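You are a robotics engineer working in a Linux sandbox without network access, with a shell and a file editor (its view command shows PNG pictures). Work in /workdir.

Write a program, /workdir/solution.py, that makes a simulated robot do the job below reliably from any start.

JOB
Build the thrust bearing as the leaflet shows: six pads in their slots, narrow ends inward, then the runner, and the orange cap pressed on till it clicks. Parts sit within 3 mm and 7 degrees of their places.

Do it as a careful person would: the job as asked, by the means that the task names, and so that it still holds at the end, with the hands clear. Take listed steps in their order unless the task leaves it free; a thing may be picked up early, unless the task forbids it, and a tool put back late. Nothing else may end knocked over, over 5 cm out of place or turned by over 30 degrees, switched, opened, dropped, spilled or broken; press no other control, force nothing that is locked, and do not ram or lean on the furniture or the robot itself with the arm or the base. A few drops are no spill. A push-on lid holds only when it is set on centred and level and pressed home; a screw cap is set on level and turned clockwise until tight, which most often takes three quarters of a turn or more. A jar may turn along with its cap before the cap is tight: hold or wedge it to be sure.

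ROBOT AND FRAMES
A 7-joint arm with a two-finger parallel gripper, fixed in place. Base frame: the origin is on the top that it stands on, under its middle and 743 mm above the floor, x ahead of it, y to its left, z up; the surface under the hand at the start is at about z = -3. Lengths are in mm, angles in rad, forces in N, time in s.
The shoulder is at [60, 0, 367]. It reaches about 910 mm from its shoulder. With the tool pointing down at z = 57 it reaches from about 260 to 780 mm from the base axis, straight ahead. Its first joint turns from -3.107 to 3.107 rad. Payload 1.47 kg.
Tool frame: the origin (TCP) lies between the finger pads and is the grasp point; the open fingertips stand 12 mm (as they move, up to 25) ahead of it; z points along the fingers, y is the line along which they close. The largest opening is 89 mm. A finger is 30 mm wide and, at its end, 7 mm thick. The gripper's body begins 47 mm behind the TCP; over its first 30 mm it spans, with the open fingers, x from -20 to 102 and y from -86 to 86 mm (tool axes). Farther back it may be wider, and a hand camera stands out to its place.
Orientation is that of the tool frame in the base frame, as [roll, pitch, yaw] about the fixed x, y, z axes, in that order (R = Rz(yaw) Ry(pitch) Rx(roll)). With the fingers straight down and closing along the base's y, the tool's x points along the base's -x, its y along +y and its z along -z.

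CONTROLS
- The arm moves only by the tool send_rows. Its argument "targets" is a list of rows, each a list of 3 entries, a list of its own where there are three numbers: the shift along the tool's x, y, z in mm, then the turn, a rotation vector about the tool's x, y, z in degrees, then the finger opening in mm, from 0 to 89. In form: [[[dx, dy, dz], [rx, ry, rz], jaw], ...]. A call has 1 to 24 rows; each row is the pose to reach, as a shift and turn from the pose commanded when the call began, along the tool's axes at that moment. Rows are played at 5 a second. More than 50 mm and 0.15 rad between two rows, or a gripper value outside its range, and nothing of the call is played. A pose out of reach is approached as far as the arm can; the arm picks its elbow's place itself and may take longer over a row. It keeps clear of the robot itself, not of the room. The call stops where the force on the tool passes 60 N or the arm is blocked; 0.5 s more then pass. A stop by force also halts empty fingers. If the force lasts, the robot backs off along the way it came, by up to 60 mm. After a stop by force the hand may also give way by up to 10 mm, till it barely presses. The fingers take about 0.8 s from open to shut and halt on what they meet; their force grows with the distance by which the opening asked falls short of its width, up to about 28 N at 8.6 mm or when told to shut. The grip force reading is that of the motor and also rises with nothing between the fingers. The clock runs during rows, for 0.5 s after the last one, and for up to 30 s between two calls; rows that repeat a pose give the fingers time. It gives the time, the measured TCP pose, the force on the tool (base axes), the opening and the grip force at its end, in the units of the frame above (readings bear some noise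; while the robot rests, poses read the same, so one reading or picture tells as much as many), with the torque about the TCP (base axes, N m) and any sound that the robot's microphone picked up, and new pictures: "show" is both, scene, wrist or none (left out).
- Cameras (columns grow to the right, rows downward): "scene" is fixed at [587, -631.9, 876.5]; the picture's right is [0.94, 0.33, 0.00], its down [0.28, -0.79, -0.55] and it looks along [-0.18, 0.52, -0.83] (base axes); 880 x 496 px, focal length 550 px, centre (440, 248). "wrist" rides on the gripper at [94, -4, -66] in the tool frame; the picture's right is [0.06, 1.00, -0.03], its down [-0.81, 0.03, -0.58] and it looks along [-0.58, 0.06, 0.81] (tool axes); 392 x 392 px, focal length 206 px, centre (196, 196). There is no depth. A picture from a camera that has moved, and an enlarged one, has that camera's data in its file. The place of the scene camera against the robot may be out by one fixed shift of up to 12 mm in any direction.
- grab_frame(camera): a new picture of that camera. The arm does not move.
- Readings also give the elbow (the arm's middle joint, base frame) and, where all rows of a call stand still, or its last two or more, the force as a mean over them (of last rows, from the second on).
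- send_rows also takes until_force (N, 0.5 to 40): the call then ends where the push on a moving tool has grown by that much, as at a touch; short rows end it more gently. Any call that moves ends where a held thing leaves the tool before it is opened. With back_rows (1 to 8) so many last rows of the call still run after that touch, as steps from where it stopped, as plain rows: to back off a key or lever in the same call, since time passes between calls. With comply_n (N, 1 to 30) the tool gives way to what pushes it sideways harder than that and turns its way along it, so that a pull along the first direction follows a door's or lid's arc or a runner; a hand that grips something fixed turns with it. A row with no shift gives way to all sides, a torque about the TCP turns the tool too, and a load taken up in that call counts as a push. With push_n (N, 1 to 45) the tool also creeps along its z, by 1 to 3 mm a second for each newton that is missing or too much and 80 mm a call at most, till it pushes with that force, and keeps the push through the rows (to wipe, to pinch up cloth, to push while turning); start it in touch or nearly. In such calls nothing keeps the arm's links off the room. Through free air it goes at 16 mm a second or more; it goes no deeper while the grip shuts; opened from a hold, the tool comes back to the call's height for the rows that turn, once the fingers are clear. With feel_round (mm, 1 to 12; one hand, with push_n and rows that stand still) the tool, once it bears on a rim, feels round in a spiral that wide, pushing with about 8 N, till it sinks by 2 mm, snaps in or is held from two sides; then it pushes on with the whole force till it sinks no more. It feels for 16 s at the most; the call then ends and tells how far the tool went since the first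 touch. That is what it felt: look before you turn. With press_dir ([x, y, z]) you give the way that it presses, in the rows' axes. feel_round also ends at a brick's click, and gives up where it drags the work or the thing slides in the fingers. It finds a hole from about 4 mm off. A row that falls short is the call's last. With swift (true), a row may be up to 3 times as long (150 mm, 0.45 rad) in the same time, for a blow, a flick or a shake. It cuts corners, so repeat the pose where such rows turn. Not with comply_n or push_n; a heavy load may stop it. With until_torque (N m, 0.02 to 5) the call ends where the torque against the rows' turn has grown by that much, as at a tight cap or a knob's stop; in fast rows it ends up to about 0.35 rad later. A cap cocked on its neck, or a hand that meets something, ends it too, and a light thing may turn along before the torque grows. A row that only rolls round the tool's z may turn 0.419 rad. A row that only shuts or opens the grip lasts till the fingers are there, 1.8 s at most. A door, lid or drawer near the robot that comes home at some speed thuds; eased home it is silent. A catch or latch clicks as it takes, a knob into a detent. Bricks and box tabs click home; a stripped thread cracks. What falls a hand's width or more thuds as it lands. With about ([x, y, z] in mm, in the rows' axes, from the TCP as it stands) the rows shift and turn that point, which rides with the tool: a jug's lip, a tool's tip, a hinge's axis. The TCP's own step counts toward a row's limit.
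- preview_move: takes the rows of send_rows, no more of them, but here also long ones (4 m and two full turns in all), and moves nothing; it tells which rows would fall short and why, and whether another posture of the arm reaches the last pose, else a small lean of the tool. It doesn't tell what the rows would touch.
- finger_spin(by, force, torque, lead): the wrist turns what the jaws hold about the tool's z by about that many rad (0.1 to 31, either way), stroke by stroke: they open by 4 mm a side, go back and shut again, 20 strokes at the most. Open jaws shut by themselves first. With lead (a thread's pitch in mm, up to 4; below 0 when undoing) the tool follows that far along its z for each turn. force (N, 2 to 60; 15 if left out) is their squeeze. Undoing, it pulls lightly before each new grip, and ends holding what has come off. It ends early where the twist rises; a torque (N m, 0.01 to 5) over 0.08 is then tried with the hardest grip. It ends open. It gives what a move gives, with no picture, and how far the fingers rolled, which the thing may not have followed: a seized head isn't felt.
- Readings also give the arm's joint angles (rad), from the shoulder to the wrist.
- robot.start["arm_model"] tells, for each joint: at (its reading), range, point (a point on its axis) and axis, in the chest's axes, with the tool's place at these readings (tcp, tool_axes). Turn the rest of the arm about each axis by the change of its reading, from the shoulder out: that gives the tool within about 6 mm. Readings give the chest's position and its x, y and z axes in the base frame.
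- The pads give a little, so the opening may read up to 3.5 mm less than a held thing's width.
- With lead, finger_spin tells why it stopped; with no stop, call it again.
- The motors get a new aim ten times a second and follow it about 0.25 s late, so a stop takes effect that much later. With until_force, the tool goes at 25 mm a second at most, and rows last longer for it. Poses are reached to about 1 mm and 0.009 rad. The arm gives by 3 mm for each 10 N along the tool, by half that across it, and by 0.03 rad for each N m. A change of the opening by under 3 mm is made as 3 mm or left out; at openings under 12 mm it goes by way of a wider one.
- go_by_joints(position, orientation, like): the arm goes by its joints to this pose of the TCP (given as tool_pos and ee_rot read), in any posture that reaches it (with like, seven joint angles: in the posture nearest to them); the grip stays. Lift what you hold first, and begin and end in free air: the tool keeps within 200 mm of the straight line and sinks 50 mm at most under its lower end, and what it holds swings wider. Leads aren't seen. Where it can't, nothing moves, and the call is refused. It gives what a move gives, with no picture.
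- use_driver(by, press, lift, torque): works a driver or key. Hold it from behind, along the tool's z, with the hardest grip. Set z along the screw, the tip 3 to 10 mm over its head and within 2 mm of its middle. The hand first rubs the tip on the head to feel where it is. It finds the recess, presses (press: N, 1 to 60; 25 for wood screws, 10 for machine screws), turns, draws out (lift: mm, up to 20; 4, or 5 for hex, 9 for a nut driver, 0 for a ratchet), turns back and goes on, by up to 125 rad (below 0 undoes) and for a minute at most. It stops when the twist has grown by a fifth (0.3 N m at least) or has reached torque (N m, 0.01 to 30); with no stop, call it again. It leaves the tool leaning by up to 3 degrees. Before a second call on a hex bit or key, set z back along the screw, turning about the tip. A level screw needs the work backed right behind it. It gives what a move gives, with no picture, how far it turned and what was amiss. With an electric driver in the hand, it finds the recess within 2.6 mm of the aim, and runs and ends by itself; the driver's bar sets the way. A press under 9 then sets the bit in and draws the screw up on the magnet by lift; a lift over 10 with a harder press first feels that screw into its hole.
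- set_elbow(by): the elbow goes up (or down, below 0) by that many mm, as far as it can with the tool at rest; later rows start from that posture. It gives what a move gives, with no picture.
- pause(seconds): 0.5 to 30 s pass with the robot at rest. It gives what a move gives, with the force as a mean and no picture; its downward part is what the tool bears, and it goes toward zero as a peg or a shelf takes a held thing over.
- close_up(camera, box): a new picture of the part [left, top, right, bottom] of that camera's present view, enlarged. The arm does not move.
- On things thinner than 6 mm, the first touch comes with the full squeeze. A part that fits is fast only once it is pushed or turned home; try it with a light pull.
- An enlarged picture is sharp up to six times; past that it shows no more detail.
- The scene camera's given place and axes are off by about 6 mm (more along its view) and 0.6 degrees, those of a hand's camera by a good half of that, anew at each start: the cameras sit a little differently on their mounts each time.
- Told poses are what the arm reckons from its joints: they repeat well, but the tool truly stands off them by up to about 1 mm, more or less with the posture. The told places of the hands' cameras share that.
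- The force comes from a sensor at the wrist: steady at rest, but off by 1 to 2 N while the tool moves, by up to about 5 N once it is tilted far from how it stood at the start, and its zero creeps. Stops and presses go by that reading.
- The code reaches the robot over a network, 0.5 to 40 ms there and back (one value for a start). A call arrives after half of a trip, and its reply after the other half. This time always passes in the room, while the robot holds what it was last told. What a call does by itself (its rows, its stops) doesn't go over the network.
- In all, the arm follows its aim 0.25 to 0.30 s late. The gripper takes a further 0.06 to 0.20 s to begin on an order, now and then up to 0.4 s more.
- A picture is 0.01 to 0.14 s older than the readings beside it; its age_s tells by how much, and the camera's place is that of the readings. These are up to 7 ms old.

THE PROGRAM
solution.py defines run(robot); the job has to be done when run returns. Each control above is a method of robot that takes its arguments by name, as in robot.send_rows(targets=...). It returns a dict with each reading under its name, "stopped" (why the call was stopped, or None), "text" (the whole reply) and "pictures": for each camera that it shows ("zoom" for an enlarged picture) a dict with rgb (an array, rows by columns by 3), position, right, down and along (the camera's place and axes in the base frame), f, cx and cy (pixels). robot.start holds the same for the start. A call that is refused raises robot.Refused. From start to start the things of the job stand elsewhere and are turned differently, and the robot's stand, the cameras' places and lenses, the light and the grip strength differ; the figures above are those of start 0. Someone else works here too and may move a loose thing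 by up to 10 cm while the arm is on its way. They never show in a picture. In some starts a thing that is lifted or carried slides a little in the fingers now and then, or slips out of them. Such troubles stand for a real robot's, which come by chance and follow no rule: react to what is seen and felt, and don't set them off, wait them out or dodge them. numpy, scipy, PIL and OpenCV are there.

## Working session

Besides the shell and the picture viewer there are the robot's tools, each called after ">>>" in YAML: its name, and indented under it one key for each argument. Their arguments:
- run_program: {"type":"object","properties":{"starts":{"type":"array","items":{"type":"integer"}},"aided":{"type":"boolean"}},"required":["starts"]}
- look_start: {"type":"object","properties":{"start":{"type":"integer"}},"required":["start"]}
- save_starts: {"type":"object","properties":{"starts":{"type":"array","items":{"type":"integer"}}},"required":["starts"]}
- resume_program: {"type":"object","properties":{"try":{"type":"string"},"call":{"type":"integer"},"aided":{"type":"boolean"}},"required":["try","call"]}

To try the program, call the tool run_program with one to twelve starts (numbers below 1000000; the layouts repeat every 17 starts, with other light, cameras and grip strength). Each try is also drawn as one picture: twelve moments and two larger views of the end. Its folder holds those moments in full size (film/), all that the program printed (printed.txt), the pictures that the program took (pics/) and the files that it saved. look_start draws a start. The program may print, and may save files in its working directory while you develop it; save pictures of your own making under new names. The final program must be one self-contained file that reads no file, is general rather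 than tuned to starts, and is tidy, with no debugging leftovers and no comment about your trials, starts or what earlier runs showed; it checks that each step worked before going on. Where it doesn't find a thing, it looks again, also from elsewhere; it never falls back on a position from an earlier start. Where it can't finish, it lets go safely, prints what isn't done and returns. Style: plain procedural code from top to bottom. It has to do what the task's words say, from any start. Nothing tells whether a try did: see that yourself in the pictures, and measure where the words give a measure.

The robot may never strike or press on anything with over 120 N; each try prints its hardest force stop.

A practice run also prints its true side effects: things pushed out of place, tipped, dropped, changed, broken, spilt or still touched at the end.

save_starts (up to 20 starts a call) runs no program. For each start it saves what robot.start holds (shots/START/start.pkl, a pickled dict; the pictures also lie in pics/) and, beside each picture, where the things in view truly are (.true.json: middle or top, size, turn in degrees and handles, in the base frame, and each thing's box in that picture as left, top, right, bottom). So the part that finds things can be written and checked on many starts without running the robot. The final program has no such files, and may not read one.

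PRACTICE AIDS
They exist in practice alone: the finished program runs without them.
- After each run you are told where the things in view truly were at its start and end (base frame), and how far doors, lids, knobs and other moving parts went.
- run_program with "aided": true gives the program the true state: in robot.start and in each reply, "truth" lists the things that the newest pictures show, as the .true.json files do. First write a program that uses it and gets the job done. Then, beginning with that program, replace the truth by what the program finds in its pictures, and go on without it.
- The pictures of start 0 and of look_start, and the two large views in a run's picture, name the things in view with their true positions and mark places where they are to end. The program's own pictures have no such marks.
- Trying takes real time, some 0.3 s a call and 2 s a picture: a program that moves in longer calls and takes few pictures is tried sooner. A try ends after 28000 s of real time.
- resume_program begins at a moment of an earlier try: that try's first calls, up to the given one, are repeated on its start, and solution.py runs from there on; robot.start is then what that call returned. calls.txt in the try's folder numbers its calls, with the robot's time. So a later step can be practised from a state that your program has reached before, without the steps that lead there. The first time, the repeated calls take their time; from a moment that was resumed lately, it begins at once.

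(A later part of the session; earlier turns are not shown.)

```bash
cd /workdir/dev && wc -l src/*.py && cat src/10_head.py src/20_shapes.py src/30_vision.py
```

```text
  108 src/10_head.py
  157 src/20_shapes.py
  254 src/30_vision.py
  199 src/40_arm.py
  163 src/50_start.py
  234 src/60_survey.py
  175 src/70_plan.py
  190 src/80_handle.py
   82 src/90_run.py
 1562 total
"""Builds the thrust bearing: three pads, the three between them, the runner, the cap.

Things are found roughly by colour and exactly by fitting their edges in enlarged
wrist pictures. A part that lies badly is set upright on the mat and taken anew.
Each part is measured again in the fingers, and once more in its seat.

Poses are 4 x 4 matrices in the base frame, in mm. All that is known is kept in one
dict, w. Parts are drawn at a nominal size and scaled to the measured carrier.
"""
import itertools

import cv2
import numpy as np
from numpy.linalg import inv, norm
from scipy import ndimage
from scipy.optimize import least_squares
from scipy.spatial import ConvexHull
from scipy.spatial.transform import Rotation

UP = np.array([0.0, 0.0, 1.0])
DEG = np.pi / 180

# Nominal sizes. The carrier's origin is the middle of its slotted face; a pad's is
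# the root of its tab, with x toward the wide end; the runner's and the cap's are
# the middles of their undersides.
FACE_HEIGHT, DISC_RADIUS, FOOT_RADIUS, SLOT_RADIUS = 28.4, 58.8, 67.0, 41.6
POST_RADIUS, SHOULDER_HEIGHT, NUB_RADIUS, POST_HEIGHT = 9.1, 48.7, 6.1, 59.9
PAD_OUTLINE = [(-14.2, 9.65), (11.2, 20.8), (13.9, 7.8)]
PAD_TOP = [(-13.55, 9.1), (10.7, 19.8), (13.2, 7.6)]
PAD_HEIGHT, TAB_DEPTH = 14.3, 9.1
RUNNER_RADIUS, RUNNER_DISC, HUB_RADIUS, RUNNER_HEIGHT = 55.8, 10.9, 18.3, 33.2
CAP_RADIUS, CAP_HEIGHT = 14.2, 16.1
BOARD_HALF, BOARD_HEIGHT, RAIL_HALF, RAIL_TOP = (86.0, 101.5), 10.5, (18.0, 10.0), 20.3
RAILS = list(itertools.product((-42.3, 42.3), (-64.6, 0.0, 64.6)))
LEAFLET_WIDTH, LEAFLET_LEAN, LEAFLET_HEIGHT = 420.0, 155.0, 265.0

# How far the fingers open beyond a part's width to take it and to let it go, and how far
# short of it they are told to shut; how far above its seat a part begins to enter.
GRIP_SPREAD, RELEASE_SPREAD, SQUEEZE = 8.0, 4.5, 11.0
LEAST_GAP = 0.8
LEADS = dict(pad=TAB_DEPTH, runner=POST_HEIGHT - PAD_HEIGHT, cap=POST_HEIGHT - SHOULDER_HEIGHT)

# Stiffness for fitting a thing that can only slide and turn on the bench.
ON_BENCH = np.diag([0.02, 0.02, 1e5, 1e5, 1e5, 0.02])


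# ---------------------------------------------------------------- geometry

def unit(v):
    return v / np.maximum(norm(v, axis=-1, keepdims=True), 1e-12)


def turn(vector):
    return cv2.Rodrigues(np.array(vector, float))[0]


def turn_vector(R):
    return Rotation.from_matrix(R).as_rotvec()


def swing(a, b):
    """The smallest rotation that takes direction a to direction b."""
    return Rotation.align_vectors([b], [a])[0].as_matrix()


def frame(R=np.eye(3), p=(0, 0, 0)):
    T = np.eye(4)
    T[:3, :3], T[:3, 3] = R, p
    return T


def shifted(T, by):
    return frame(T[:3, :3], T[:3, 3] + by)


def apply(T, points):
    return points @ T[:3, :3].T + T[:3, 3]


def heading(angle):
    return np.array([np.cos(angle), np.sin(angle), 0.0])


def bearing(v):
    return np.arctan2(v[1], v[0])


def wrap(angle, period=2 * np.pi):
    return (angle + period / 2) % period - period / 2


def angle_between(a, b):
    return np.arccos(np.clip(unit(a) @ unit(b), -1, 1))


def apart(A, B):
    """Distance and angle between two poses."""
    return norm(A[:3, 3] - B[:3, 3]), norm(turn_vector(A[:3, :3].T @ B[:3, :3]))


def ramp(x, low, high):
    return np.clip((x - low) / (high - low), 0, 1)


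def lattice(xs, ys, zs):
    return np.stack(np.meshgrid(xs, ys, zs, indexing='ij'), -1).reshape(-1, 3).astype(float)


# ---------------------------------------------------------------- shapes
# A convex solid is a stack of rings of corners; a shape is a set of such solids
# with sample points along their edges.

def mirrored(half, z):
    """A ring from the corners of its half at positive y."""
    return [(x, -y, z) for x, y in half] + [(x, y, z) for x, y in half[::-1]]


def oblong(x, y, z):
    return mirrored([(-x, y), (x, y)], z)


def turned(*profile):
    """A round solid from (radius, height) pairs."""
    count = 48 if profile[0][0] > 30 else 24
    circle = np.array([heading(2 * np.pi * k / count) for k in range(count)])
    return np.array([circle * r / np.cos(np.pi / count) + z * UP for r, z in profile])


def solids_of(kind, scale):
    if kind == 'pad':
        solids = [[mirrored(PAD_OUTLINE, 0), mirrored(PAD_OUTLINE, PAD_HEIGHT - 0.8),
                   mirrored(PAD_TOP, PAD_HEIGHT)],
                  [oblong(5.0, 1.35, -TAB_DEPTH), oblong(7.15, 3.0, 2.9 - TAB_DEPTH),
                   oblong(7.15, 3.0, 0)]]
    elif kind == 'runner':
        solids = [turned((RUNNER_RADIUS, 0), (RUNNER_RADIUS, 5.5)),
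                  turned((RUNNER_RADIUS, 5.5), (RUNNER_RADIUS, RUNNER_DISC - 0.8),
                         (RUNNER_RADIUS - 0.8, RUNNER_DISC)),
                  turned((HUB_RADIUS, RUNNER_DISC), (HUB_RADIUS, RUNNER_HEIGHT - 1),
                         (HUB_RADIUS - 1, RUNNER_HEIGHT)),
                  turned((9.5, RUNNER_HEIGHT - 1), (9.5, RUNNER_HEIGHT))]
    elif kind == 'cap':
        solids = [turned((CAP_RADIUS, 0), (CAP_RADIUS, CAP_HEIGHT - 1.5),
                         (CAP_RADIUS - 1.5, CAP_HEIGHT)),
                  turned((NUB_RADIUS + 0.3, 0), (NUB_RADIUS + 0.3, 1))]
    else:
        slot = np.array([oblong(7.35, 3.27, -1), oblong(7.35, 3.27, 0)]) + [SLOT_RADIUS, 0, 0]
        solids = [turned((DISC_RADIUS, -12), (DISC_RADIUS, -1), (DISC_RADIUS - 1, 0)),
                  turned((POST_RADIUS, 0), (POST_RADIUS, SHOULDER_HEIGHT - 1.3),
                         (POST_RADIUS - 1.3, SHOULDER_HEIGHT)),
                  turned((NUB_RADIUS, SHOULDER_HEIGHT), (NUB_RADIUS, POST_HEIGHT - 1.4),
                         (NUB_RADIUS - 1.4, POST_HEIGHT))]
        solids += [slot @ turn(UP * k * np.pi / 3).T for k in range(6)]
    return [np.array(solid, float) * scale for solid in solids]


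def shape_of(solids, spacing):
    """Edge samples (place, direction, length, both faces) and each solid's planes."""
    edges, planes = [], []
    for rings in solids:
        ahead = np.roll(rings, -1, 1)
        walls = unit(np.cross(ahead[:-1] - rings[:-1], rings[1:] - rings[:-1]))
        top = unit(np.cross(rings[0, 1] - rings[0, 0], rings[0, 2] - rings[0, 1]))
        lid = np.broadcast_to(top, rings[:1].shape)
        faces = np.concatenate([-lid, walls, lid])
        for group in ((rings, ahead, faces[:-1], faces[1:]),
                      (rings[:-1], rings[1:], np.roll(walls, 1, 1), walls)):
            edges.append(np.stack(group).reshape(4, -1, 3))
        normals = np.vstack([walls.reshape(-1, 3), -top, top])
        anchors = np.vstack([rings[:-1].reshape(-1, 3), rings[0, 0], rings[-1, 0]])
        planes.append((normals, (normals * anchors).sum(1)))
    a, b, left, right = np.concatenate(edges, 1)
    length = norm(b - a, axis=1)
    counts = np.maximum(1, np.round(length / spacing)).astype(int) * (length > 1.3)
    index = np.repeat(np.arange(len(a)), counts)
    share = np.concatenate([(np.arange(n) + 0.5) / max(n, 1) for n in counts])
    corners = np.vstack([rings.reshape(-1, 3) for rings in solids])
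    middle = (corners.min(0) + corners.max(0)) / 2
    return dict(points=a[index] + (b - a)[index] * share[:, None], along=unit(b - a)[index],
                length=length[index] / counts[index], left=left[index], right=right[index],
                planes=planes, corners=corners, middle=middle,
                radius=norm(corners - middle, axis=1).max())


def shown_edges(shape, eye):
    """Numbers of the samples on creases and outlines that are seen from eye."""
    rays = eye - shape['points']
    left, right = (rays * shape['left']).sum(1) > 0, (rays * shape['right']).sum(1) > 0
    crease = (shape['left'] * shape['right']).sum(1) < 0.8
    shown = np.flatnonzero((left != right) | (left & crease))
    for normals, offsets in shape['planes']:
        rate = rays[shown] @ normals.T + 1e-9
        crossing = (offsets - 0.15 - shape['points'][shown] @ normals.T) / rate
        enters, leaves = np.where(rate < 0, crossing, 0), np.where(rate > 0, crossing, 1)
        shown = shown[enters.max(1) >= leaves.min(1)]
    return shown


def skin_of(shape, spacing):
    """Points all over a shape's surface."""
    low, high = shape['corners'].min(0), shape['corners'].max(0)
    grid = lattice(*[np.arange(a + 0.1, b, spacing) for a, b in zip(low, high)])
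    skin = [shape['points'], shape['corners']]
    for normals, offsets in shape['planes']:
        height = grid @ normals.T - offsets
        depth = -height.max(1)
        lifted = grid + normals[height.argmax(1)] * depth[:, None]
        skin.append(lifted[(depth >= 0) & (depth < spacing)])
    return np.vstack(skin)


def rests_of(kind, shape):
    """The rotations, but for a turn about the vertical, in which a part can lie."""
    if kind != 'pad':
        tilts = dict(cap=(0, 25, 90, 155, 180), runner=(0, 10, 22))[kind]
        return [turn([0, tilt * DEG, 0]) for tilt in tilts]
    hull = ConvexHull(shape['corners'])
    mass = shape['middle'] + [1.5, 0, 4.0]
    downs = []
    for plane in hull.equations:
        foot = mass - plane[:3] * (plane[:3] @ mass + plane[3])
        stable = (hull.equations @ np.append(foot, 1)).max() < 0.01
        if stable and all(plane[:3] @ other < 0.997 for other in downs):
            downs.append(plane[:3])
    return [swing(down, -UP) for down in downs]


def tip_reach(jaw):
    """How far the fingertips stand ahead of the TCP; they ride on 55 mm links."""
    return np.sqrt(55 ** 2 - (jaw / 2 - 9) ** 2) - 30


def hand_boxes(narrow, wide):
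    """Boxes (low and high corner, tool frame) round the hand between two openings."""
    a, b, tip = narrow / 2, wide / 2, max(tip_reach(narrow), tip_reach(wide))
    finger = np.array([[(-15, a, tip - 38), (15, b + 6.5, tip)],
                       [(-7.5, a, tip - 38), (7.5, b + 12.5, tip - 6)],
                       [(-15, a, tip - 50), (15, b + 20, tip - 37)],
                       [(-11, a, tip - 90), (11, b + 47, tip - 46)]])
    body = [[(-24, -48, -75), (27, 48, -37)], [(-56, -52, -240), (40, 52, -66)],
            [(55, -22, -100), (112, 22, -45)], [(20, -10, -125), (75, 10, -68)]]
    return np.concatenate([finger, np.sort(finger * [1, -1, 1], axis=1), body])


def box_corners(boxes):
    picks = np.array(list(itertools.product((0, 1), repeat=3)))
    return boxes[:, picks, np.arange(3)].reshape(-1, 3)


def box_gap(boxes, tool, balls):
    """Least distance from the hand's boxes to balls given as x, y, z, radius."""
    local = ((balls[:, :3] - tool[:3, 3]) @ tool[:3, :3]).astype(np.float32)
    near = (np.abs(local[:, :2]) - balls[:, 3:] < 135).all(1) & (local[:, 2] - balls[:, 3] < 55)
    if not near.any():
        return 30.0
    local = local[near, None]
    beyond = np.maximum(boxes[:, 0] - local, local - boxes[:, 1])
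    gaps = norm(np.maximum(beyond, 0), axis=2) + np.minimum(beyond.max(2), 0)
    return min(30.0, (gaps.min(1) - balls[near, 3]).min())


def balls_at(points, radius):
    return np.column_stack([points, np.full(len(points), radius)])


# ---------------------------------------------------------------- pictures

def pose_of(reading):
    return frame(Rotation.from_euler('xyz', reading['ee_rot']).as_matrix(), reading['tool_pos'])


def screens(w):
    """The hand and its load as boxes, each set with its pose in the tool frame."""
    jaw = w['reading']['gripper_width']
    sets = [(np.eye(4), hand_boxes(jaw + 1, jaw)[:9])]
    if w['held']:
        solids = solids_of(w['held']['kind'], w['scale'])
        sets.append((w['held']['grip'], np.array([(s.min((0, 1)), s.max((0, 1))) for s in solids])))
    return sets


def view_of(w, picture, on_hand=True):
    """A picture with its camera's pose and, for the wrist, what is in the way."""
    axes = np.stack([picture[name] for name in ('right', 'down', 'along')], 1)
    told = frame(turn(turn_vector(axes)), picture['position'])
    return dict(rgb=picture['rgb'], f=picture['f'], told=told, tool=w['tool'],
                size=np.array(picture['rgb'].shape[1::-1]),
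                centre=np.array([picture['cx'], picture['cy']]) - 0.5,
                camera=told @ w['correction'] if on_hand else told,
                screens=screens(w) if on_hand else [])


def view_from(w, tool):
    """The geometry of a whole wrist picture with the tool at a pose."""
    return dict(w['lens'], camera=tool @ w['mount'] @ w['correction'], tool=tool, screens=screens(w))


def project(view, points):
    """Pixels and depths of points."""
    local = (points - view['camera'][:3, 3]) @ view['camera'][:3, :3]
    depth = np.maximum(local[..., 2], 1.0)
    return view['centre'] + view['f'] * local[..., :2] / depth[..., None], depth


def in_sight(view, points):
    """Which points lie in the picture and not behind the hand."""
    pixels, depth = project(view, points)
    seen = (depth > 1) & ((pixels > 1) & (pixels < view['size'] - 2.5)).all(1)
    for pose, boxes in view['screens']:
        to_local = inv(view['tool'] @ pose)
        eye = apply(to_local, view['camera'][:3, 3])
        rays = apply(to_local, points[seen]) - eye + 1e-9
        free = np.ones(len(rays), bool)
        for low, high in boxes - eye:
            a, b = low / rays, high / rays
            free &= np.minimum(a, b).max(1).clip(0) > np.maximum(a, b).min(1).clip(None, 1)
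        seen[seen] = free
    return seen


def read_pixels(image, pixels):
    return cv2.remap(image, pixels.astype(np.float32), None, cv2.INTER_LINEAR,
                     borderMode=cv2.BORDER_REPLICATE)


def wide_view(w):
    return tinted(view_of(w, w['robot'].grab_frame(camera='wrist')['pictures']['wrist']))


def close_view(w, point, radius):
    """An enlarged wrist picture of what lies within radius of a point."""
    whole = view_from(w, w['tool'])
    pixel, depth = project(whole, point)
    slant = norm(point - whole['camera'][:3, 3]) / depth
    side = whole['size'].min()
    half = np.clip(whole['f'] * radius * slant / depth, side / 12, side / 2)
    pixel = np.clip(pixel, half, whole['size'] - half)
    box = [int(round(v)) for v in (*(pixel - half), *(pixel + half))]
    return view_of(w, w['robot'].close_up(camera='wrist', box=box)['pictures']['zoom'])


def tinted(view):
    """Adds maps from 0 to 1 of how open to view, blue, green and so on each pixel is.

    The colour cast is taken from the hand in the picture, or else from pale things.
    """
    pixels = lattice(np.arange(0, view['size'][0], 2), np.arange(0, view['size'][1], 2), [view['f']])
    seen = in_sight(view, apply(view['camera'], 3 * (pixels - [*view['centre'], 0])))
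    seen = seen.reshape(-1, (view['size'][1] + 1) // 2).T.astype(np.float32)
    seen = cv2.resize(seen, [int(v) for v in view['size']])
    rgb = cv2.GaussianBlur(view['rgb'].astype(np.float32), (0, 0), 0.8)
    level = np.log(rgb + 8)
    chroma = level[..., ::2] - level[..., 1:2]
    plain = seen == 0 if view['screens'] else (norm(chroma, axis=2) < 0.2) & (rgb.min(2) > 110)
    cast = np.median(np.vstack([chroma[plain & (rgb.max(2) < 250)], [0, 0]]), 0)
    red, blue = np.moveaxis(chroma - cast - [-0.01, 0.03], 2, 0)
    glare = ramp(rgb.min(2), 227, 242)
    green = ramp(-red, 0.08, 0.15) * ramp(blue, 0.15, 0.05)
    light = level[..., 1] - np.average(level[..., 1], weights=green + 1e-3)
    grey = np.maximum(ramp(np.hypot(red, 0.7 * blue), 0.16, 0.08), glare)
    wood = ramp(red - blue, 0.15, 0.3) * ramp(red, -0.08, 0.0) * (1 - glare)
    wood_red = np.percentile(np.append(red[wood > 0.5], 0.2), 75)
    maps = dict(open=seen, green=green, wood=wood, paper=grey * ramp(light, -0.4, 0.2),
                blue=ramp(blue - red, 0.25, 0.6) * ramp(blue, 0.03, 0.15),
                orange=ramp(red - wood_red, 0.08, 0.4) * ramp(light + red, -0.7, -0.2),
                grey=grey * ramp(light, -0.9, -0.4),
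                groove=ndimage.black_tophat(level[..., 0], 7).clip(0, 0.5) * 2)
    return dict(view, tints={name: image.astype(np.float32) for name, image in maps.items()})


def tint_at(views, name, grid):
    """A tint's mean at a grid of points, over the views that see them."""
    total, count = np.zeros(grid.shape[:2]), np.zeros(grid.shape[:2])
    for view in views:
        pixels, depth = project(view, grid)
        seen = (read_pixels(view['tints']['open'], pixels) > 0.99) & (depth > 1)
        total += seen * read_pixels(view['tints'][name], pixels)
        count += seen
    return total / np.maximum(count, 1)


# ---------------------------------------------------------------- fitting edges

def prepare_edges(view):
    """Adds the log picture and the slope that stands out from its grain."""
    if 'level' not in view:
        view['level'] = cv2.GaussianBlur(np.log(view['rgb'].astype(np.float32) + 40), (0, 0), 0.8)
        view['grain'] = max(0.018, 3 * np.median(norm(np.diff(view['level'], axis=0), axis=2)))


def match_edges(view, shape, T, reach):
    """Looks beside each seen edge sample, about reach mm far, for the picture's edge.

    Gives the samples, the directions across them, how far that way the edge lies
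    (mm), how clear it is (0 to 1) and the samples' apparent lengths.
    """
    prepare_edges(view)
    eye = view['camera'][:3, 3]
    shown = shown_edges(shape, apply(inv(T), eye))
    shown = shown[in_sight(view, apply(T, shape['points'][shown]))]
    points = apply(T, shape['points'][shown])
    if len(points) == 0:
        return points, points, np.zeros(0), np.zeros(0), np.zeros(0)
    across = np.cross(unit(points - eye), shape['along'][shown] @ T[:3, :3].T)
    length, across = shape['length'][shown] * norm(across, axis=1), unit(across)
    pixels, depth = project(view, points)
    flat = (across @ view['camera'][:3, :3])[:, :2]
    per_mm = view['f'] / (depth * np.maximum(norm(flat, axis=1), 0.1))
    flat = unit(flat)
    spread = float(np.clip(reach * np.median(per_mm), 0.9, 40))
    steps = np.arange(-np.ceil(2.5 * spread) - 2, np.ceil(2.5 * spread) + 2.1, 0.5)
    line = pixels[:, None] + flat[:, None] * steps[:, None]
    beside = (flat[:, ::-1] * [1, -1])[:, None]
    profile = np.mean([read_pixels(view['level'], line + k * beside) for k in (-2.5, 0, 2.5)], 0)
    slope = norm(profile[:, 2:] - profile[:, :-2], axis=2)
    before, here, after = slope[:, :-2], slope[:, 1:-1], slope[:, 2:]
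    merit = (here >= before) * (here > after) * here / (here + 2 * view['grain'])
    merit = merit * np.exp(-0.5 * (steps[2:-2] / spread) ** 2)
    best = (np.arange(len(points)), merit.argmax(1))
    bend = np.minimum(before[best] - 2 * here[best] + after[best], -1e-6)
    offset = steps[2:-2][best[1]] + np.clip((before[best] - after[best]) / bend / 4, -0.3, 0.3)
    clear = (merit[best] > 0) * here[best] ** 2 / (here[best] ** 2 + view['grain'] ** 2)
    return points, across, offset / per_mm, clear, length


def match_views(views, shape, T, reach):
    matches = [match_edges(view, shape, T, reach) for view in views]
    return [np.concatenate(column) for column in zip(*matches)]


def fit(views, shape, T, reaches=(2, 1.5, 1, 0.7, 0.5, 0.35, 0.3), hold=np.eye(6) * 0.02):
    """Moves a shape onto the pictures' edges.

    hold is the stiffness against leaving the given pose, for the shift (mm) and the
    turn (as arc at the shape's radius), in base axes.
    """
    gone = np.zeros(6)
    for reach in reaches:
        points, across, offset, clear, length = match_views(views, shape, T, reach)
        middle = apply(T, shape['middle'])
        J = np.hstack([across, np.cross(points - middle, across) / shape['radius']])
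        weighted = J.T * (length * clear / (1 + (offset / (0.6 * reach)) ** 2))
        step = np.linalg.solve(weighted @ J + hold + 0.05 * np.eye(6), weighted @ offset - hold @ gone)
        gone += step
        R = turn(step[3:] / shape['radius'])
        T = frame(R, middle + step[:3] - R @ middle) @ T
    return T


def support(views, shape, T):
    """The share of a shape's edges that the pictures show, and their whole length."""
    _, _, offset, clear, length = match_views(views, shape, T, 0.5)
    return (length * clear * np.exp(-0.5 * (offset / 0.4) ** 2)).sum() / (length.sum() + 5), length.sum()


def edge_maps(view, per_mm):
    """For twelve directions, how near each pixel of the halved picture is to such an edge."""
    prepare_edges(view)
    dx, dy = [cv2.Sobel(view['level'], -1, a, 1 - a) / 8 for a in (1, 0)]
    xx, yy, xy = (dx * dx).sum(2), (dy * dy).sum(2), (dx * dy).sum(2)
    slope, doubled = np.sqrt(xx + yy), np.arctan2(2 * xy, xx - yy)
    ridge = np.maximum(slope - cv2.GaussianBlur(slope, (0, 0), 2.5), 0)
    clear = ridge ** 2 / (ridge ** 2 + (0.5 * view['grain']) ** 2)
    disc = cv2.getStructuringElement(cv2.MORPH_ELLIPSE, (2 * round(0.5 * per_mm) + 1,) * 2)
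    maps = []
    for k in range(12):
        response = clear * np.maximum(np.cos(doubled - k * np.pi / 6), 0) ** 3
        response = cv2.GaussianBlur(response.astype(np.float32), (0, 0), 1.2)[::2, ::2]
        maps.append(cv2.GaussianBlur(cv2.dilate(response, disc), (0, 0), 0.3 * per_mm))
    return np.array(maps)


def locate(views, shape, rotations, spot, levels, taken=(), span=14, tries=12):
    """The best pose, and its support, of a shape that rests on one of the levels near a spot.

    The places in taken, where other things lie, are passed over.
    """
    steps = np.arange(-span, span + 1, 2)
    offsets = lattice(steps, steps, np.array(levels) - levels[0])
    for place in taken:
        offsets = offsets[norm((spot + offsets - place)[:, :2], axis=1) > 14]
    if len(offsets) == 0 or not views:
        return np.eye(4), 0.0
    poses = []
    for R in rotations:
        place = spot - R @ shape['middle']
        poses.append(frame(R, [*place[:2], levels[0] - (shape['corners'] @ R[2]).min()]))
    scores = np.zeros((len(poses), len(offsets)))
    for view in views:
        eye = view['camera'][:3, 3]
        anchor = apply(poses[0], shape['middle'])
        pixel, depth = project(view, anchor)
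        moves = np.round((project(view, anchor + offsets)[0] - pixel) / 2).astype(int)
        rim = np.abs(moves).max() + 1
        maps = np.pad(edge_maps(view, view['f'] / depth) - 0.2, ((0, 0), (rim, rim), (rim, rim)))
        flat, strides = maps.ravel(), np.array([1, maps.shape[2]])
        for score, T in zip(scores, poses):
            shown = shown_edges(shape, (eye - T[:3, 3]) @ T[:3, :3])[::2]
            points = apply(T, shape['points'][shown])
            across = np.cross(unit(points - eye), shape['along'][shown] @ T[:3, :3].T)
            direction = np.round(bearing((across @ view['camera'][:3, :3]).T) * 12 / np.pi) % 12
            cells = np.round(np.clip(project(view, points)[0], 0, view['size'] - 2) / 2) + rim
            index = (direction * maps[0].size + cells @ strides).astype(int)
            weight = (shape['length'][shown] * norm(across, axis=1)).astype(np.float32)
            score += weight @ flat[index[:, None] + moves @ strides]
    found, tried = [], []
    for k in np.argsort(-scores.max(1)):
        T = shifted(poses[k], offsets[scores[k].argmax()])
        if not any(far < 4 and off < 14 * DEG for far, off in (apart(T, old) for old in tried)):
            tried.append(T)
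            T = fit(views, shape, T)
            share, length = support(views, shape, T)
            found.append(((share - 0.3) * length, share, T))
        if len(tried) == tries:
            break
    _, share, T = max(found, key=lambda entry: entry[0])
    return T, share
```

```bash
cd /workdir/dev && cat src/40_arm.py src/50_start.py
```

```text
# ---------------------------------------------------------------- the arm
# A shelf may overhang the bench, so the elbow is kept level with the shoulder,
# on the side that faces away from the wall.

def arm_of(start):
    model, chest = start['arm_model'], np.array(start['chest position'])
    return dict(at=np.array(model['at']), range=np.array(model['range']),
                points=np.array(model['point']) + chest, axes=unit(np.array(model['axis'])),
                tool=frame(pose_of(start)[:3, :3], np.array(model['tcp']) + chest))


def forward(arm, joints):
    """The tool's pose, and a point and the axis of each joint."""
    R, p, points, axes = np.eye(3), np.zeros(3), [], []
    for point, axis, angle in zip(arm['points'], arm['axes'], joints - arm['at']):
        points.append(R @ point + p)
        axes.append(R @ axis)
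        R = R @ turn(axis * angle)
        p = points[-1] - R @ point
    return frame(R, p) @ arm['tool'], np.array(points), np.array(axes)


def posture(w, tool):
    """Joint angles for a tool pose with the elbow out sideways, or None."""
    arm, side, shoulder = w['arm'], w['side'], w['shoulder']
    stretch = apply(tool, -247 * UP) - shoulder
    if norm(stretch) > 724 or stretch[2] > 115:
        return None
    joints = np.array([bearing(tool[:3, 3] - shoulder) + side * 1.1, 1.5, -side * 1.6, 2.0,
                       side * 1.5, 1.5, 0.0])
    roll = forward(arm, joints)[0][:3, :3].T @ tool[:3, :3]
    joints[6] = np.arctan2(roll[1, 0] - roll[0, 1], roll[0, 0] + roll[1, 1])
    for _ in range(20):
        at, points, axes = forward(arm, joints)
        elbow, wrist = points[3] - shoulder, points[5] - shoulder
        above = unit(np.cross(wrist, np.cross(UP, wrist)))
        share = elbow @ wrist / (wrist @ wrist)
        rise = (np.cross(axes, points[3] - points) @ above * (np.arange(7) < 3)
                - np.cross(axes, points[5] - points) @ above * (np.arange(7) < 4) * share)
        J = np.vstack([np.cross(axes, at[:3, 3] - points).T, 200 * axes.T, rise])
        error = np.r_[tool[:3, 3] - at[:3, 3], 200 * turn_vector(tool[:3, :3] @ at[:3, :3].T),
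                      -elbow @ above]
        if np.abs(error).max() < 0.2:
            joints[::2] = wrap(joints[::2])
            spare = np.minimum(joints - arm['range'][:, 0], arm['range'][:, 1] - joints)
            fits = (spare > [0.1, 0.05, 0.1, 0.25, 0.15, 0.3, 0.2]).all() and joints[3] > 0.62
            return joints if fits else None
        step = J.T @ np.linalg.solve(J @ J.T + 25 * np.eye(7), error)
        joints = joints + step * min(1, 0.5 / np.abs(step).max())
    return None


def arm_gap(w, joints, balls):
    """Least distance from the forearm and the wrist to the balls, the bench and the column."""
    points = forward(w['arm'], joints)[1]
    spine = np.vstack([np.linspace(points[3], points[5], 5), points[6]])
    girth = np.array([100, 90, 90, 100, 90, 60])
    tall = balls[balls[:, 2] > spine[:, 2].min() - 150]
    gaps = norm(tall[:, None, :3] - spine, axis=2) - tall[:, 3:] - girth
    column = norm((spine - w['shoulder'])[3:, :2], axis=1) - 100 - girth[3:]
    return min(gaps.min(initial=30), (spine[:, 2] - girth).min() - w['floor'], column.min())


def hand_gap(w, boxes, tool, balls):
    bench = apply(tool, box_corners(boxes))[:, 2].min() - w['floor']
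    return min(box_gap(boxes, tool, balls), bench)


def note(w, reading):
    w['reading'], w['tool'] = reading, pose_of(reading)
    return reading


def rows_to(w, poses, jaw):
    steps = [inv(w['tool']) @ T for T in poses]
    return [[T[:3, 3].tolist(), (turn_vector(T[:3, :3]) / DEG).tolist(), float(jaw)] for T in steps]


def line_to(start, goal, stride):
    distance, angle = apart(start, goal)
    count = int(np.clip(np.ceil(max(distance / stride, angle / 0.12)), 1, 18))
    spin = turn_vector(goal[:3, :3] @ start[:3, :3].T)
    return [frame(turn(spin * t) @ start[:3, :3], start[:3, 3] + t * (goal - start)[:3, 3])
            for t in np.arange(1, count + 1) / count]


def glide(w, goal, stride=20, **options):
    """A short straight move. True if the tool arrived."""
    rows = rows_to(w, line_to(w['tool'], goal, stride) + [goal], w['jaw'])
    reading = note(w, w['robot'].send_rows(targets=rows, **options))
    return not reading['stopped'] and apart(w['tool'], goal)[0] < 4


def set_jaw(w, jaw):
    w['jaw'] = float(np.clip(jaw, 0, 89))
    note(w, w['robot'].send_rows(targets=[[[0, 0, 0], [0, 0, 0], w['jaw']]] * 2))
    return w['reading']['gripper_width']


def raised(w, tool, extra=0):
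    """The pose, lifted if need be till the hand and its load pass over the carrier's post."""
    points = box_corners(hand_boxes(20, 60))
    if w['held']:
        points = np.vstack([points, apply(w['held']['grip'], w['shapes'][w['held']['kind']]['corners'])])
    safe = w['floor'] + (FACE_HEIGHT + POST_HEIGHT) * w['scale'] + 18 + extra
    return shifted(tool, UP * max(0, safe - apply(tool, points)[:, 2].min()))


def way_is_clear(w, start, goal):
    """Whether the hand stays high and free while the joints turn evenly between two postures."""
    boxes = hand_boxes(w['reading']['gripper_width'], w['reading']['gripper_width'])
    for joints in np.linspace(start, goal, int(np.abs(goal - start).max() / 0.15) + 3)[1:-1]:
        tool = forward(w['arm'], joints)[0]
        if raised(w, tool)[2, 3] > tool[2, 3] + 10 or box_gap(boxes, tool, w['room']) < 0:
            return False
        if arm_gap(w, joints, w['room']) < -25:
            return False
    return True


def swing_to(w, tool, joints):
    """One move by the joints; where that is refused, the same way by rows."""
    try:
        reading = w['robot'].go_by_joints(
            position=tool[:3, 3].tolist(), like=joints.tolist(),
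            orientation=Rotation.from_matrix(tool[:3, :3]).as_euler('xyz').tolist())
        note(w, reading)
    except w['robot'].Refused:
        start = np.array(w['reading']['joint angles'])
        way = [w['tool']]
        for between in np.linspace(start, joints, int(np.abs(joints - start).max() / 0.1) + 2)[1:]:
            way += line_to(way[-1], forward(w['arm'], between)[0], 35)
        for k in range(1, len(way), 24):
            rows = rows_to(w, way[k:k + 24], w['jaw'])
            if 'short' in w['robot'].preview_move(targets=rows)['text']:
                return False
            if note(w, w['robot'].send_rows(targets=rows))['stopped']:
                return False
        glide(w, tool)
    distance, angle = apart(w['tool'], tool)
    return distance < 5 and angle < 0.05


def travel(w, tool):
    """Goes through free air to a raised pose. True if the tool arrived."""
    goal = posture(w, tool)
    if goal is None:
        return False
    if raised(w, w['tool'])[2, 3] > w['tool'][2, 3] + 4 and not glide(w, raised(w, w['tool']), 12):
        return False
    start = np.array(w['reading']['joint angles'])
    half = forward(w['arm'], (start + goal) / 2)[0]
    routes = [[], [raised(w, half, 25)], [raised(w, w['tool'], 60), raised(w, tool, 60)],
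              [raised(w, shifted(half, w['front'] * 80), 40)], [w['rest']]]
    for stops in routes:
        postures = [start] + [posture(w, T) for T in stops] + [goal]
        if all(q is not None for q in postures) and (
                stops is routes[-1] or all(way_is_clear(w, *leg) for leg in zip(postures, postures[1:]))):
            return all(swing_to(w, T, q) for T, q in zip(stops + [tool], postures[1:]))
    return False


def pointing_down(yaw):
    """Fingers down, the camera toward yaw."""
    return turn(UP * yaw) @ np.diag([1.0, -1.0, -1.0])


def station(w, point, azimuth, elevation=57 * DEG, distance=215, skew=0.0, pitch=0.0):
    """A tool pose whose camera stands at that azimuth, elevation and distance from a point."""
    eye = point + distance * (heading(azimuth) * np.cos(elevation) + UP * np.sin(elevation))
    R = pointing_down(azimuth + skew) @ turn([0, pitch, 0])
    out = (eye - R @ w['mount'][:3, 3] - w['shoulder']) * [1, 1, 0]
    lean = 0.7 * ramp(norm(out), 660, 850) - 0.5 * ramp(norm(out), 290, 130)
    R = turn(np.cross(unit(out), UP) * lean) @ R
    return raised(w, frame(R, eye - R @ w['mount'][:3, 3]))


def can_stand(w, tool):
    if box_gap(hand_boxes(89, 89), tool, w['room']) < 8:
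        return False
    joints = posture(w, tool)
    return joints is not None and arm_gap(w, joints, w['room']) > 0


def go_to_any(w, tools):
    return any(can_stand(w, tool) and travel(w, tool) for tool in tools)


def go_above(w, point, swerve=0.0, pitch=15 * DEG):
    """Goes high over a point, or as near as the arm can, with the camera to the front."""
    point = np.array([point[0], point[1], w['floor']])
    out = (point - w['shoulder']) * [1, 1, 0]
    point += unit(out) * (np.clip(norm(out), 260, 640) - norm(out))
    changes = sorted(itertools.product((0, 25, -25, 50, -50, 80, -80), (0, 60, 120)),
                     key=lambda change: abs(change[0]) + change[1])
    return go_to_any(w, (station(w, point + ahead * w['front'], bearing(w['front']) + swerve + angle * DEG,
                                 82 * DEG, 300 + 90 * pitch, pitch=pitch) for angle, ahead in changes))


# ---------------------------------------------------------------- getting ready

def plan_grid(centre, half, cell, z):
    steps = np.arange(-half, half + 0.1, cell)
    return lattice(centre[0] + steps, centre[1] + steps, [z]).reshape(len(steps), -1, 3)


def ring_mean(image, inner, outer, cell):
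    steps = np.arange(-(outer // cell), outer // cell + 1) * cell
    radius = np.hypot(*np.meshgrid(steps, steps))
    ring = ((radius >= inner) & (radius <= outer)).astype(float)
    return cv2.filter2D(image, -1, ring / ring.sum(), borderType=cv2.BORDER_CONSTANT)


def blue_ring(w, views):
    """Where a blue ring stands on the green mat, and how clearly."""
    grid = plan_grid([420, 0], 720, 4, w['floor'] + 9)
    blue, green = tint_at(views, 'blue', grid), tint_at(views, 'green', grid)
    ring = ring_mean(blue, 54, 78, 4) - ring_mean(blue + green, 0, 44, 4) - ring_mean(blue, 86, 110, 4)
    score = ring.clip(0) * ring_mean(green, 80, 110, 4)
    return grid.reshape(-1, 3)[score.argmax()], score.max()


def first_look(w, pictures):
    """Finds the carrier roughly, and the bench's front, where most of the mat lies."""
    views = [tinted(view_of(w, picture, name == 'wrist')) for name, picture in pictures.items()]
    centre, score = max((blue_ring(w, [view]) for view in views), key=lambda found: found[1])
    if score < 0.05:
        return False
    grid = plan_grid(centre, 330, 6, w['floor'])
    green = np.max([tint_at([view], 'green', grid) for view in views], 0)
    green *= norm(grid - centre, axis=2) < 330
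    w['front'] = unit(((grid - centre) * green[..., None]).sum((0, 1)) * [1, 1, 0])
    w['side'] = np.sign(np.cross(centre - w['shoulder'], w['front'])[2])
    w['middle'], w['carrier'] = centre, frame(p=[centre[0], centre[1], w['floor'] + FACE_HEIGHT])
    w['leaflet'] = frame(turn(UP * bearing(-w['front'])), centre - 120 * w['front'] - 9 * UP)
    return True


def room_balls(w):
    """Balls on the tall things: the leaflet, the robot's stand and what lies round the mat."""
    sheet = lattice([0], np.linspace(-0.5, 0.5, 25) * (LEAFLET_WIDTH + 30), np.linspace(0, 1, 18))
    sheet = sheet * [0, 1, LEAFLET_HEIGHT] + np.outer(sheet[:, 2], [LEAFLET_LEAN, 0, 0]) + [8, 0, 0]
    plate = lattice(np.linspace(-50, 125, 14), np.linspace(-116, 204, 25), [76, 88])
    foot = [120 * heading(a) + z * UP for a in np.arange(-2, 2, 0.12) for z in (10, 30, 50)]
    return np.vstack([balls_at(np.vstack([apply(w['leaflet'], sheet), plate, foot]), 17),
                      balls_at(w['clutter'], 8)])


def lower_elbow(w):
    """Swings the arm out from under the shelf and lays the elbow over to the front."""
    azimuth = bearing(w['carrier'][:3, 3] - w['shoulder']) + w['side'] * 40 * DEG
    upright = np.array([azimuth, -0.05, 0, 2.2, 0, np.pi - 2.25, 0])
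    place = w['shoulder'] * [1, 1, 0] + 440 * heading(azimuth) + (w['floor'] + 220) * UP
    w['rest'] = frame(pointing_down(azimuth + w['side'] * 60 * DEG), place)
    swing_to(w, forward(w['arm'], upright)[0], upright)
    return swing_to(w, w['rest'], posture(w, w['rest']))


def spot_carrier(w):
    """Looks for the carrier from above, round the place where it last stood."""
    for sideways, ahead in ((0, 0), (0, 100), (-150, 0), (150, 0)):
        point = w['carrier'][:3, 3] + sideways * np.cross(UP, w['front']) + ahead * w['front']
        if go_above(w, point):
            centre, score = blue_ring(w, [wide_view(w)])
            if score > 0.06:
                w['carrier'][:2, 3] = centre[:2]
                return True
    return False


def slot_pattern(view, centre):
    """The six dark slots near a centre: their middle, radius and turn, and their contrast."""
    grid = plan_grid(centre, 90, 1, centre[2])
    level = np.log(read_pixels(view['rgb'].mean(2).astype(np.float32), project(view, grid)[0]) + 20)
    dark = ndimage.gaussian_filter(np.minimum(ndimage.black_tophat(level, 11), 0.6), 2.5)
    dark -= ndimage.gaussian_filter(dark, 8)
    best = (0, centre, SLOT_RADIUS, 0)
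    for yaw, radius in itertools.product(np.arange(0, 60, 1.5) * DEG, np.arange(34, 50, 0.6)):
        cells = [np.round(60 + radius * heading(yaw + k * np.pi / 3)).astype(int) for k in range(6)]
        score = sum(dark[i:i + 61, j:j + 61] for i, j, _ in cells) / 6
        if score.max() > best[0]:
            best = (score.max(), grid[60:121, 60:121].reshape(-1, 3)[score.argmax()], radius, yaw)
    return best


def adjust_camera(w, views, patterns):
    """Solves for the camera's seat on the hand and the carrier's pose and size together."""
    yaw = patterns[0][3]
    sixths = np.arange(6) * np.pi / 3
    slots = SLOT_RADIUS * np.array([heading(a) for a in sixths])
    seen = [project(view, middle + radius * np.array(
        [heading(yaw + wrap(own - yaw, np.pi / 3) + a) for a in sixths]))[0]
        for view, (_, middle, radius, own) in zip(views, patterns)]
    doubt = np.array([5, 5, 9, 0.008, 0.008, 0.008])
    sizes = np.r_[doubt, 5, 5, 5, 0.05, 0.05]

    def unpack(x):
        return frame(turn(x[3:6]), x[:3]), frame(turn(UP * x[9]), x[6:9]), x[10]

    def slot_errors(x):
        correction, carrier, scale = unpack(x)
        errors = [x[:6] / doubt]
        for view, pixels in zip(views, seen):
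            at, depth = project(dict(view, camera=view['told'] @ correction), apply(carrier, slots * scale))
            errors.append(((at - pixels) * depth[:, None] / view['f']).ravel() * 2)
        return np.concatenate(errors)

    def edge_errors(x, matches):
        correction, carrier, scale = unpack(x)
        errors = [(apply(inv(view['told'] @ correction) @ carrier, points * scale) * planes).sum(1)
                  for view, (points, planes) in zip(views, matches)]
        return np.concatenate(errors + [x[:6] / doubt])

    x = np.r_[np.zeros(6), np.mean([p[1] for p in patterns], 0), yaw, 1]
    x = least_squares(slot_errors, x, x_scale=sizes, loss='soft_l1', f_scale=2).x
    for reach in (1.5, 1.2, 1, 0.8, 0.6, 0.5, 0.5, 0.4, 0.4, 0.4, 0.4, 0.4):
        correction, carrier, scale = unpack(x)
        shape, matches = shape_of(solids_of('carrier', scale), 2.5), []
        for view in views:
            view['camera'] = camera = view['told'] @ correction
            points, across, offset, clear, length = match_edges(view, shape, carrier, reach)
            ray = unit(points + across * offset[:, None] - camera[:3, 3])
            planes = unit(across - ray * (across * ray).sum(1)[:, None]) @ camera[:3, :3]
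            weight = np.minimum(length, 3) * clear / (1 + (offset / reach) ** 2)
            matches.append((apply(inv(carrier), points) / scale, planes * np.sqrt(weight)[:, None]))
        x = least_squares(edge_errors, x, x_scale=sizes, args=(matches,)).x
    if min(support([view], shape, unpack(x)[1])[0] for view in views) < 0.4:
        return False
    w['correction'], w['carrier'], w['scale'] = unpack(x)
    w['floor'] = w['carrier'][2, 3] - FACE_HEIGHT * w['scale']
    return True


def calibrate(w):
    """Looks at the bare carrier from several sides and slants. True if all views agree."""
    looks = [(0, 60, 250, 0, 0), (0, 40, 250, 0, -28), (-40, 72, 210, -60, 0), (-110, 55, 230, 30, 0),
             (180, 75, 230, 0, 25), (110, 55, 230, -30, 0), (40, 72, 210, 60, 0), (0, 85, 230, 0, 30)]
    centre, views, patterns = w['carrier'][:3, 3], [], []
    for azimuth, elevation, distance, skew, pitch in looks:
        tools = [station(w, centre, bearing(w['front']) + (azimuth + change) * DEG, elevation * DEG,
                         distance, skew * DEG, pitch * DEG) for change in (0, 20, -20, 40, -40)]
        if go_to_any(w, tools):
            view = close_view(w, centre + 12 * UP, 72 if patterns else 95)
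            pattern = slot_pattern(view, centre)
            if pattern[0] > 0.15:
                views.append(view)
                patterns.append(pattern)
                centre = np.median([p[1] for p in patterns], 0)
    return len(views) >= 5 and adjust_camera(w, views, patterns)


def new_world(robot):
    start = robot.start
    w = dict(robot=robot, arm=arm_of(start), jaw=89.0, correction=np.eye(4),
             floor=-5.0, scale=1.0, held=None, loose=[], seats=[], shapes={}, overviews=[], failed=[], clutter=np.zeros((0, 3)))
    note(w, start)
    w['shoulder'] = w['arm']['points'][0]
    w['lens'] = view_of(w, start['pictures']['wrist'])
    w['mount'] = inv(w['tool']) @ w['lens']['told']
    return w
```

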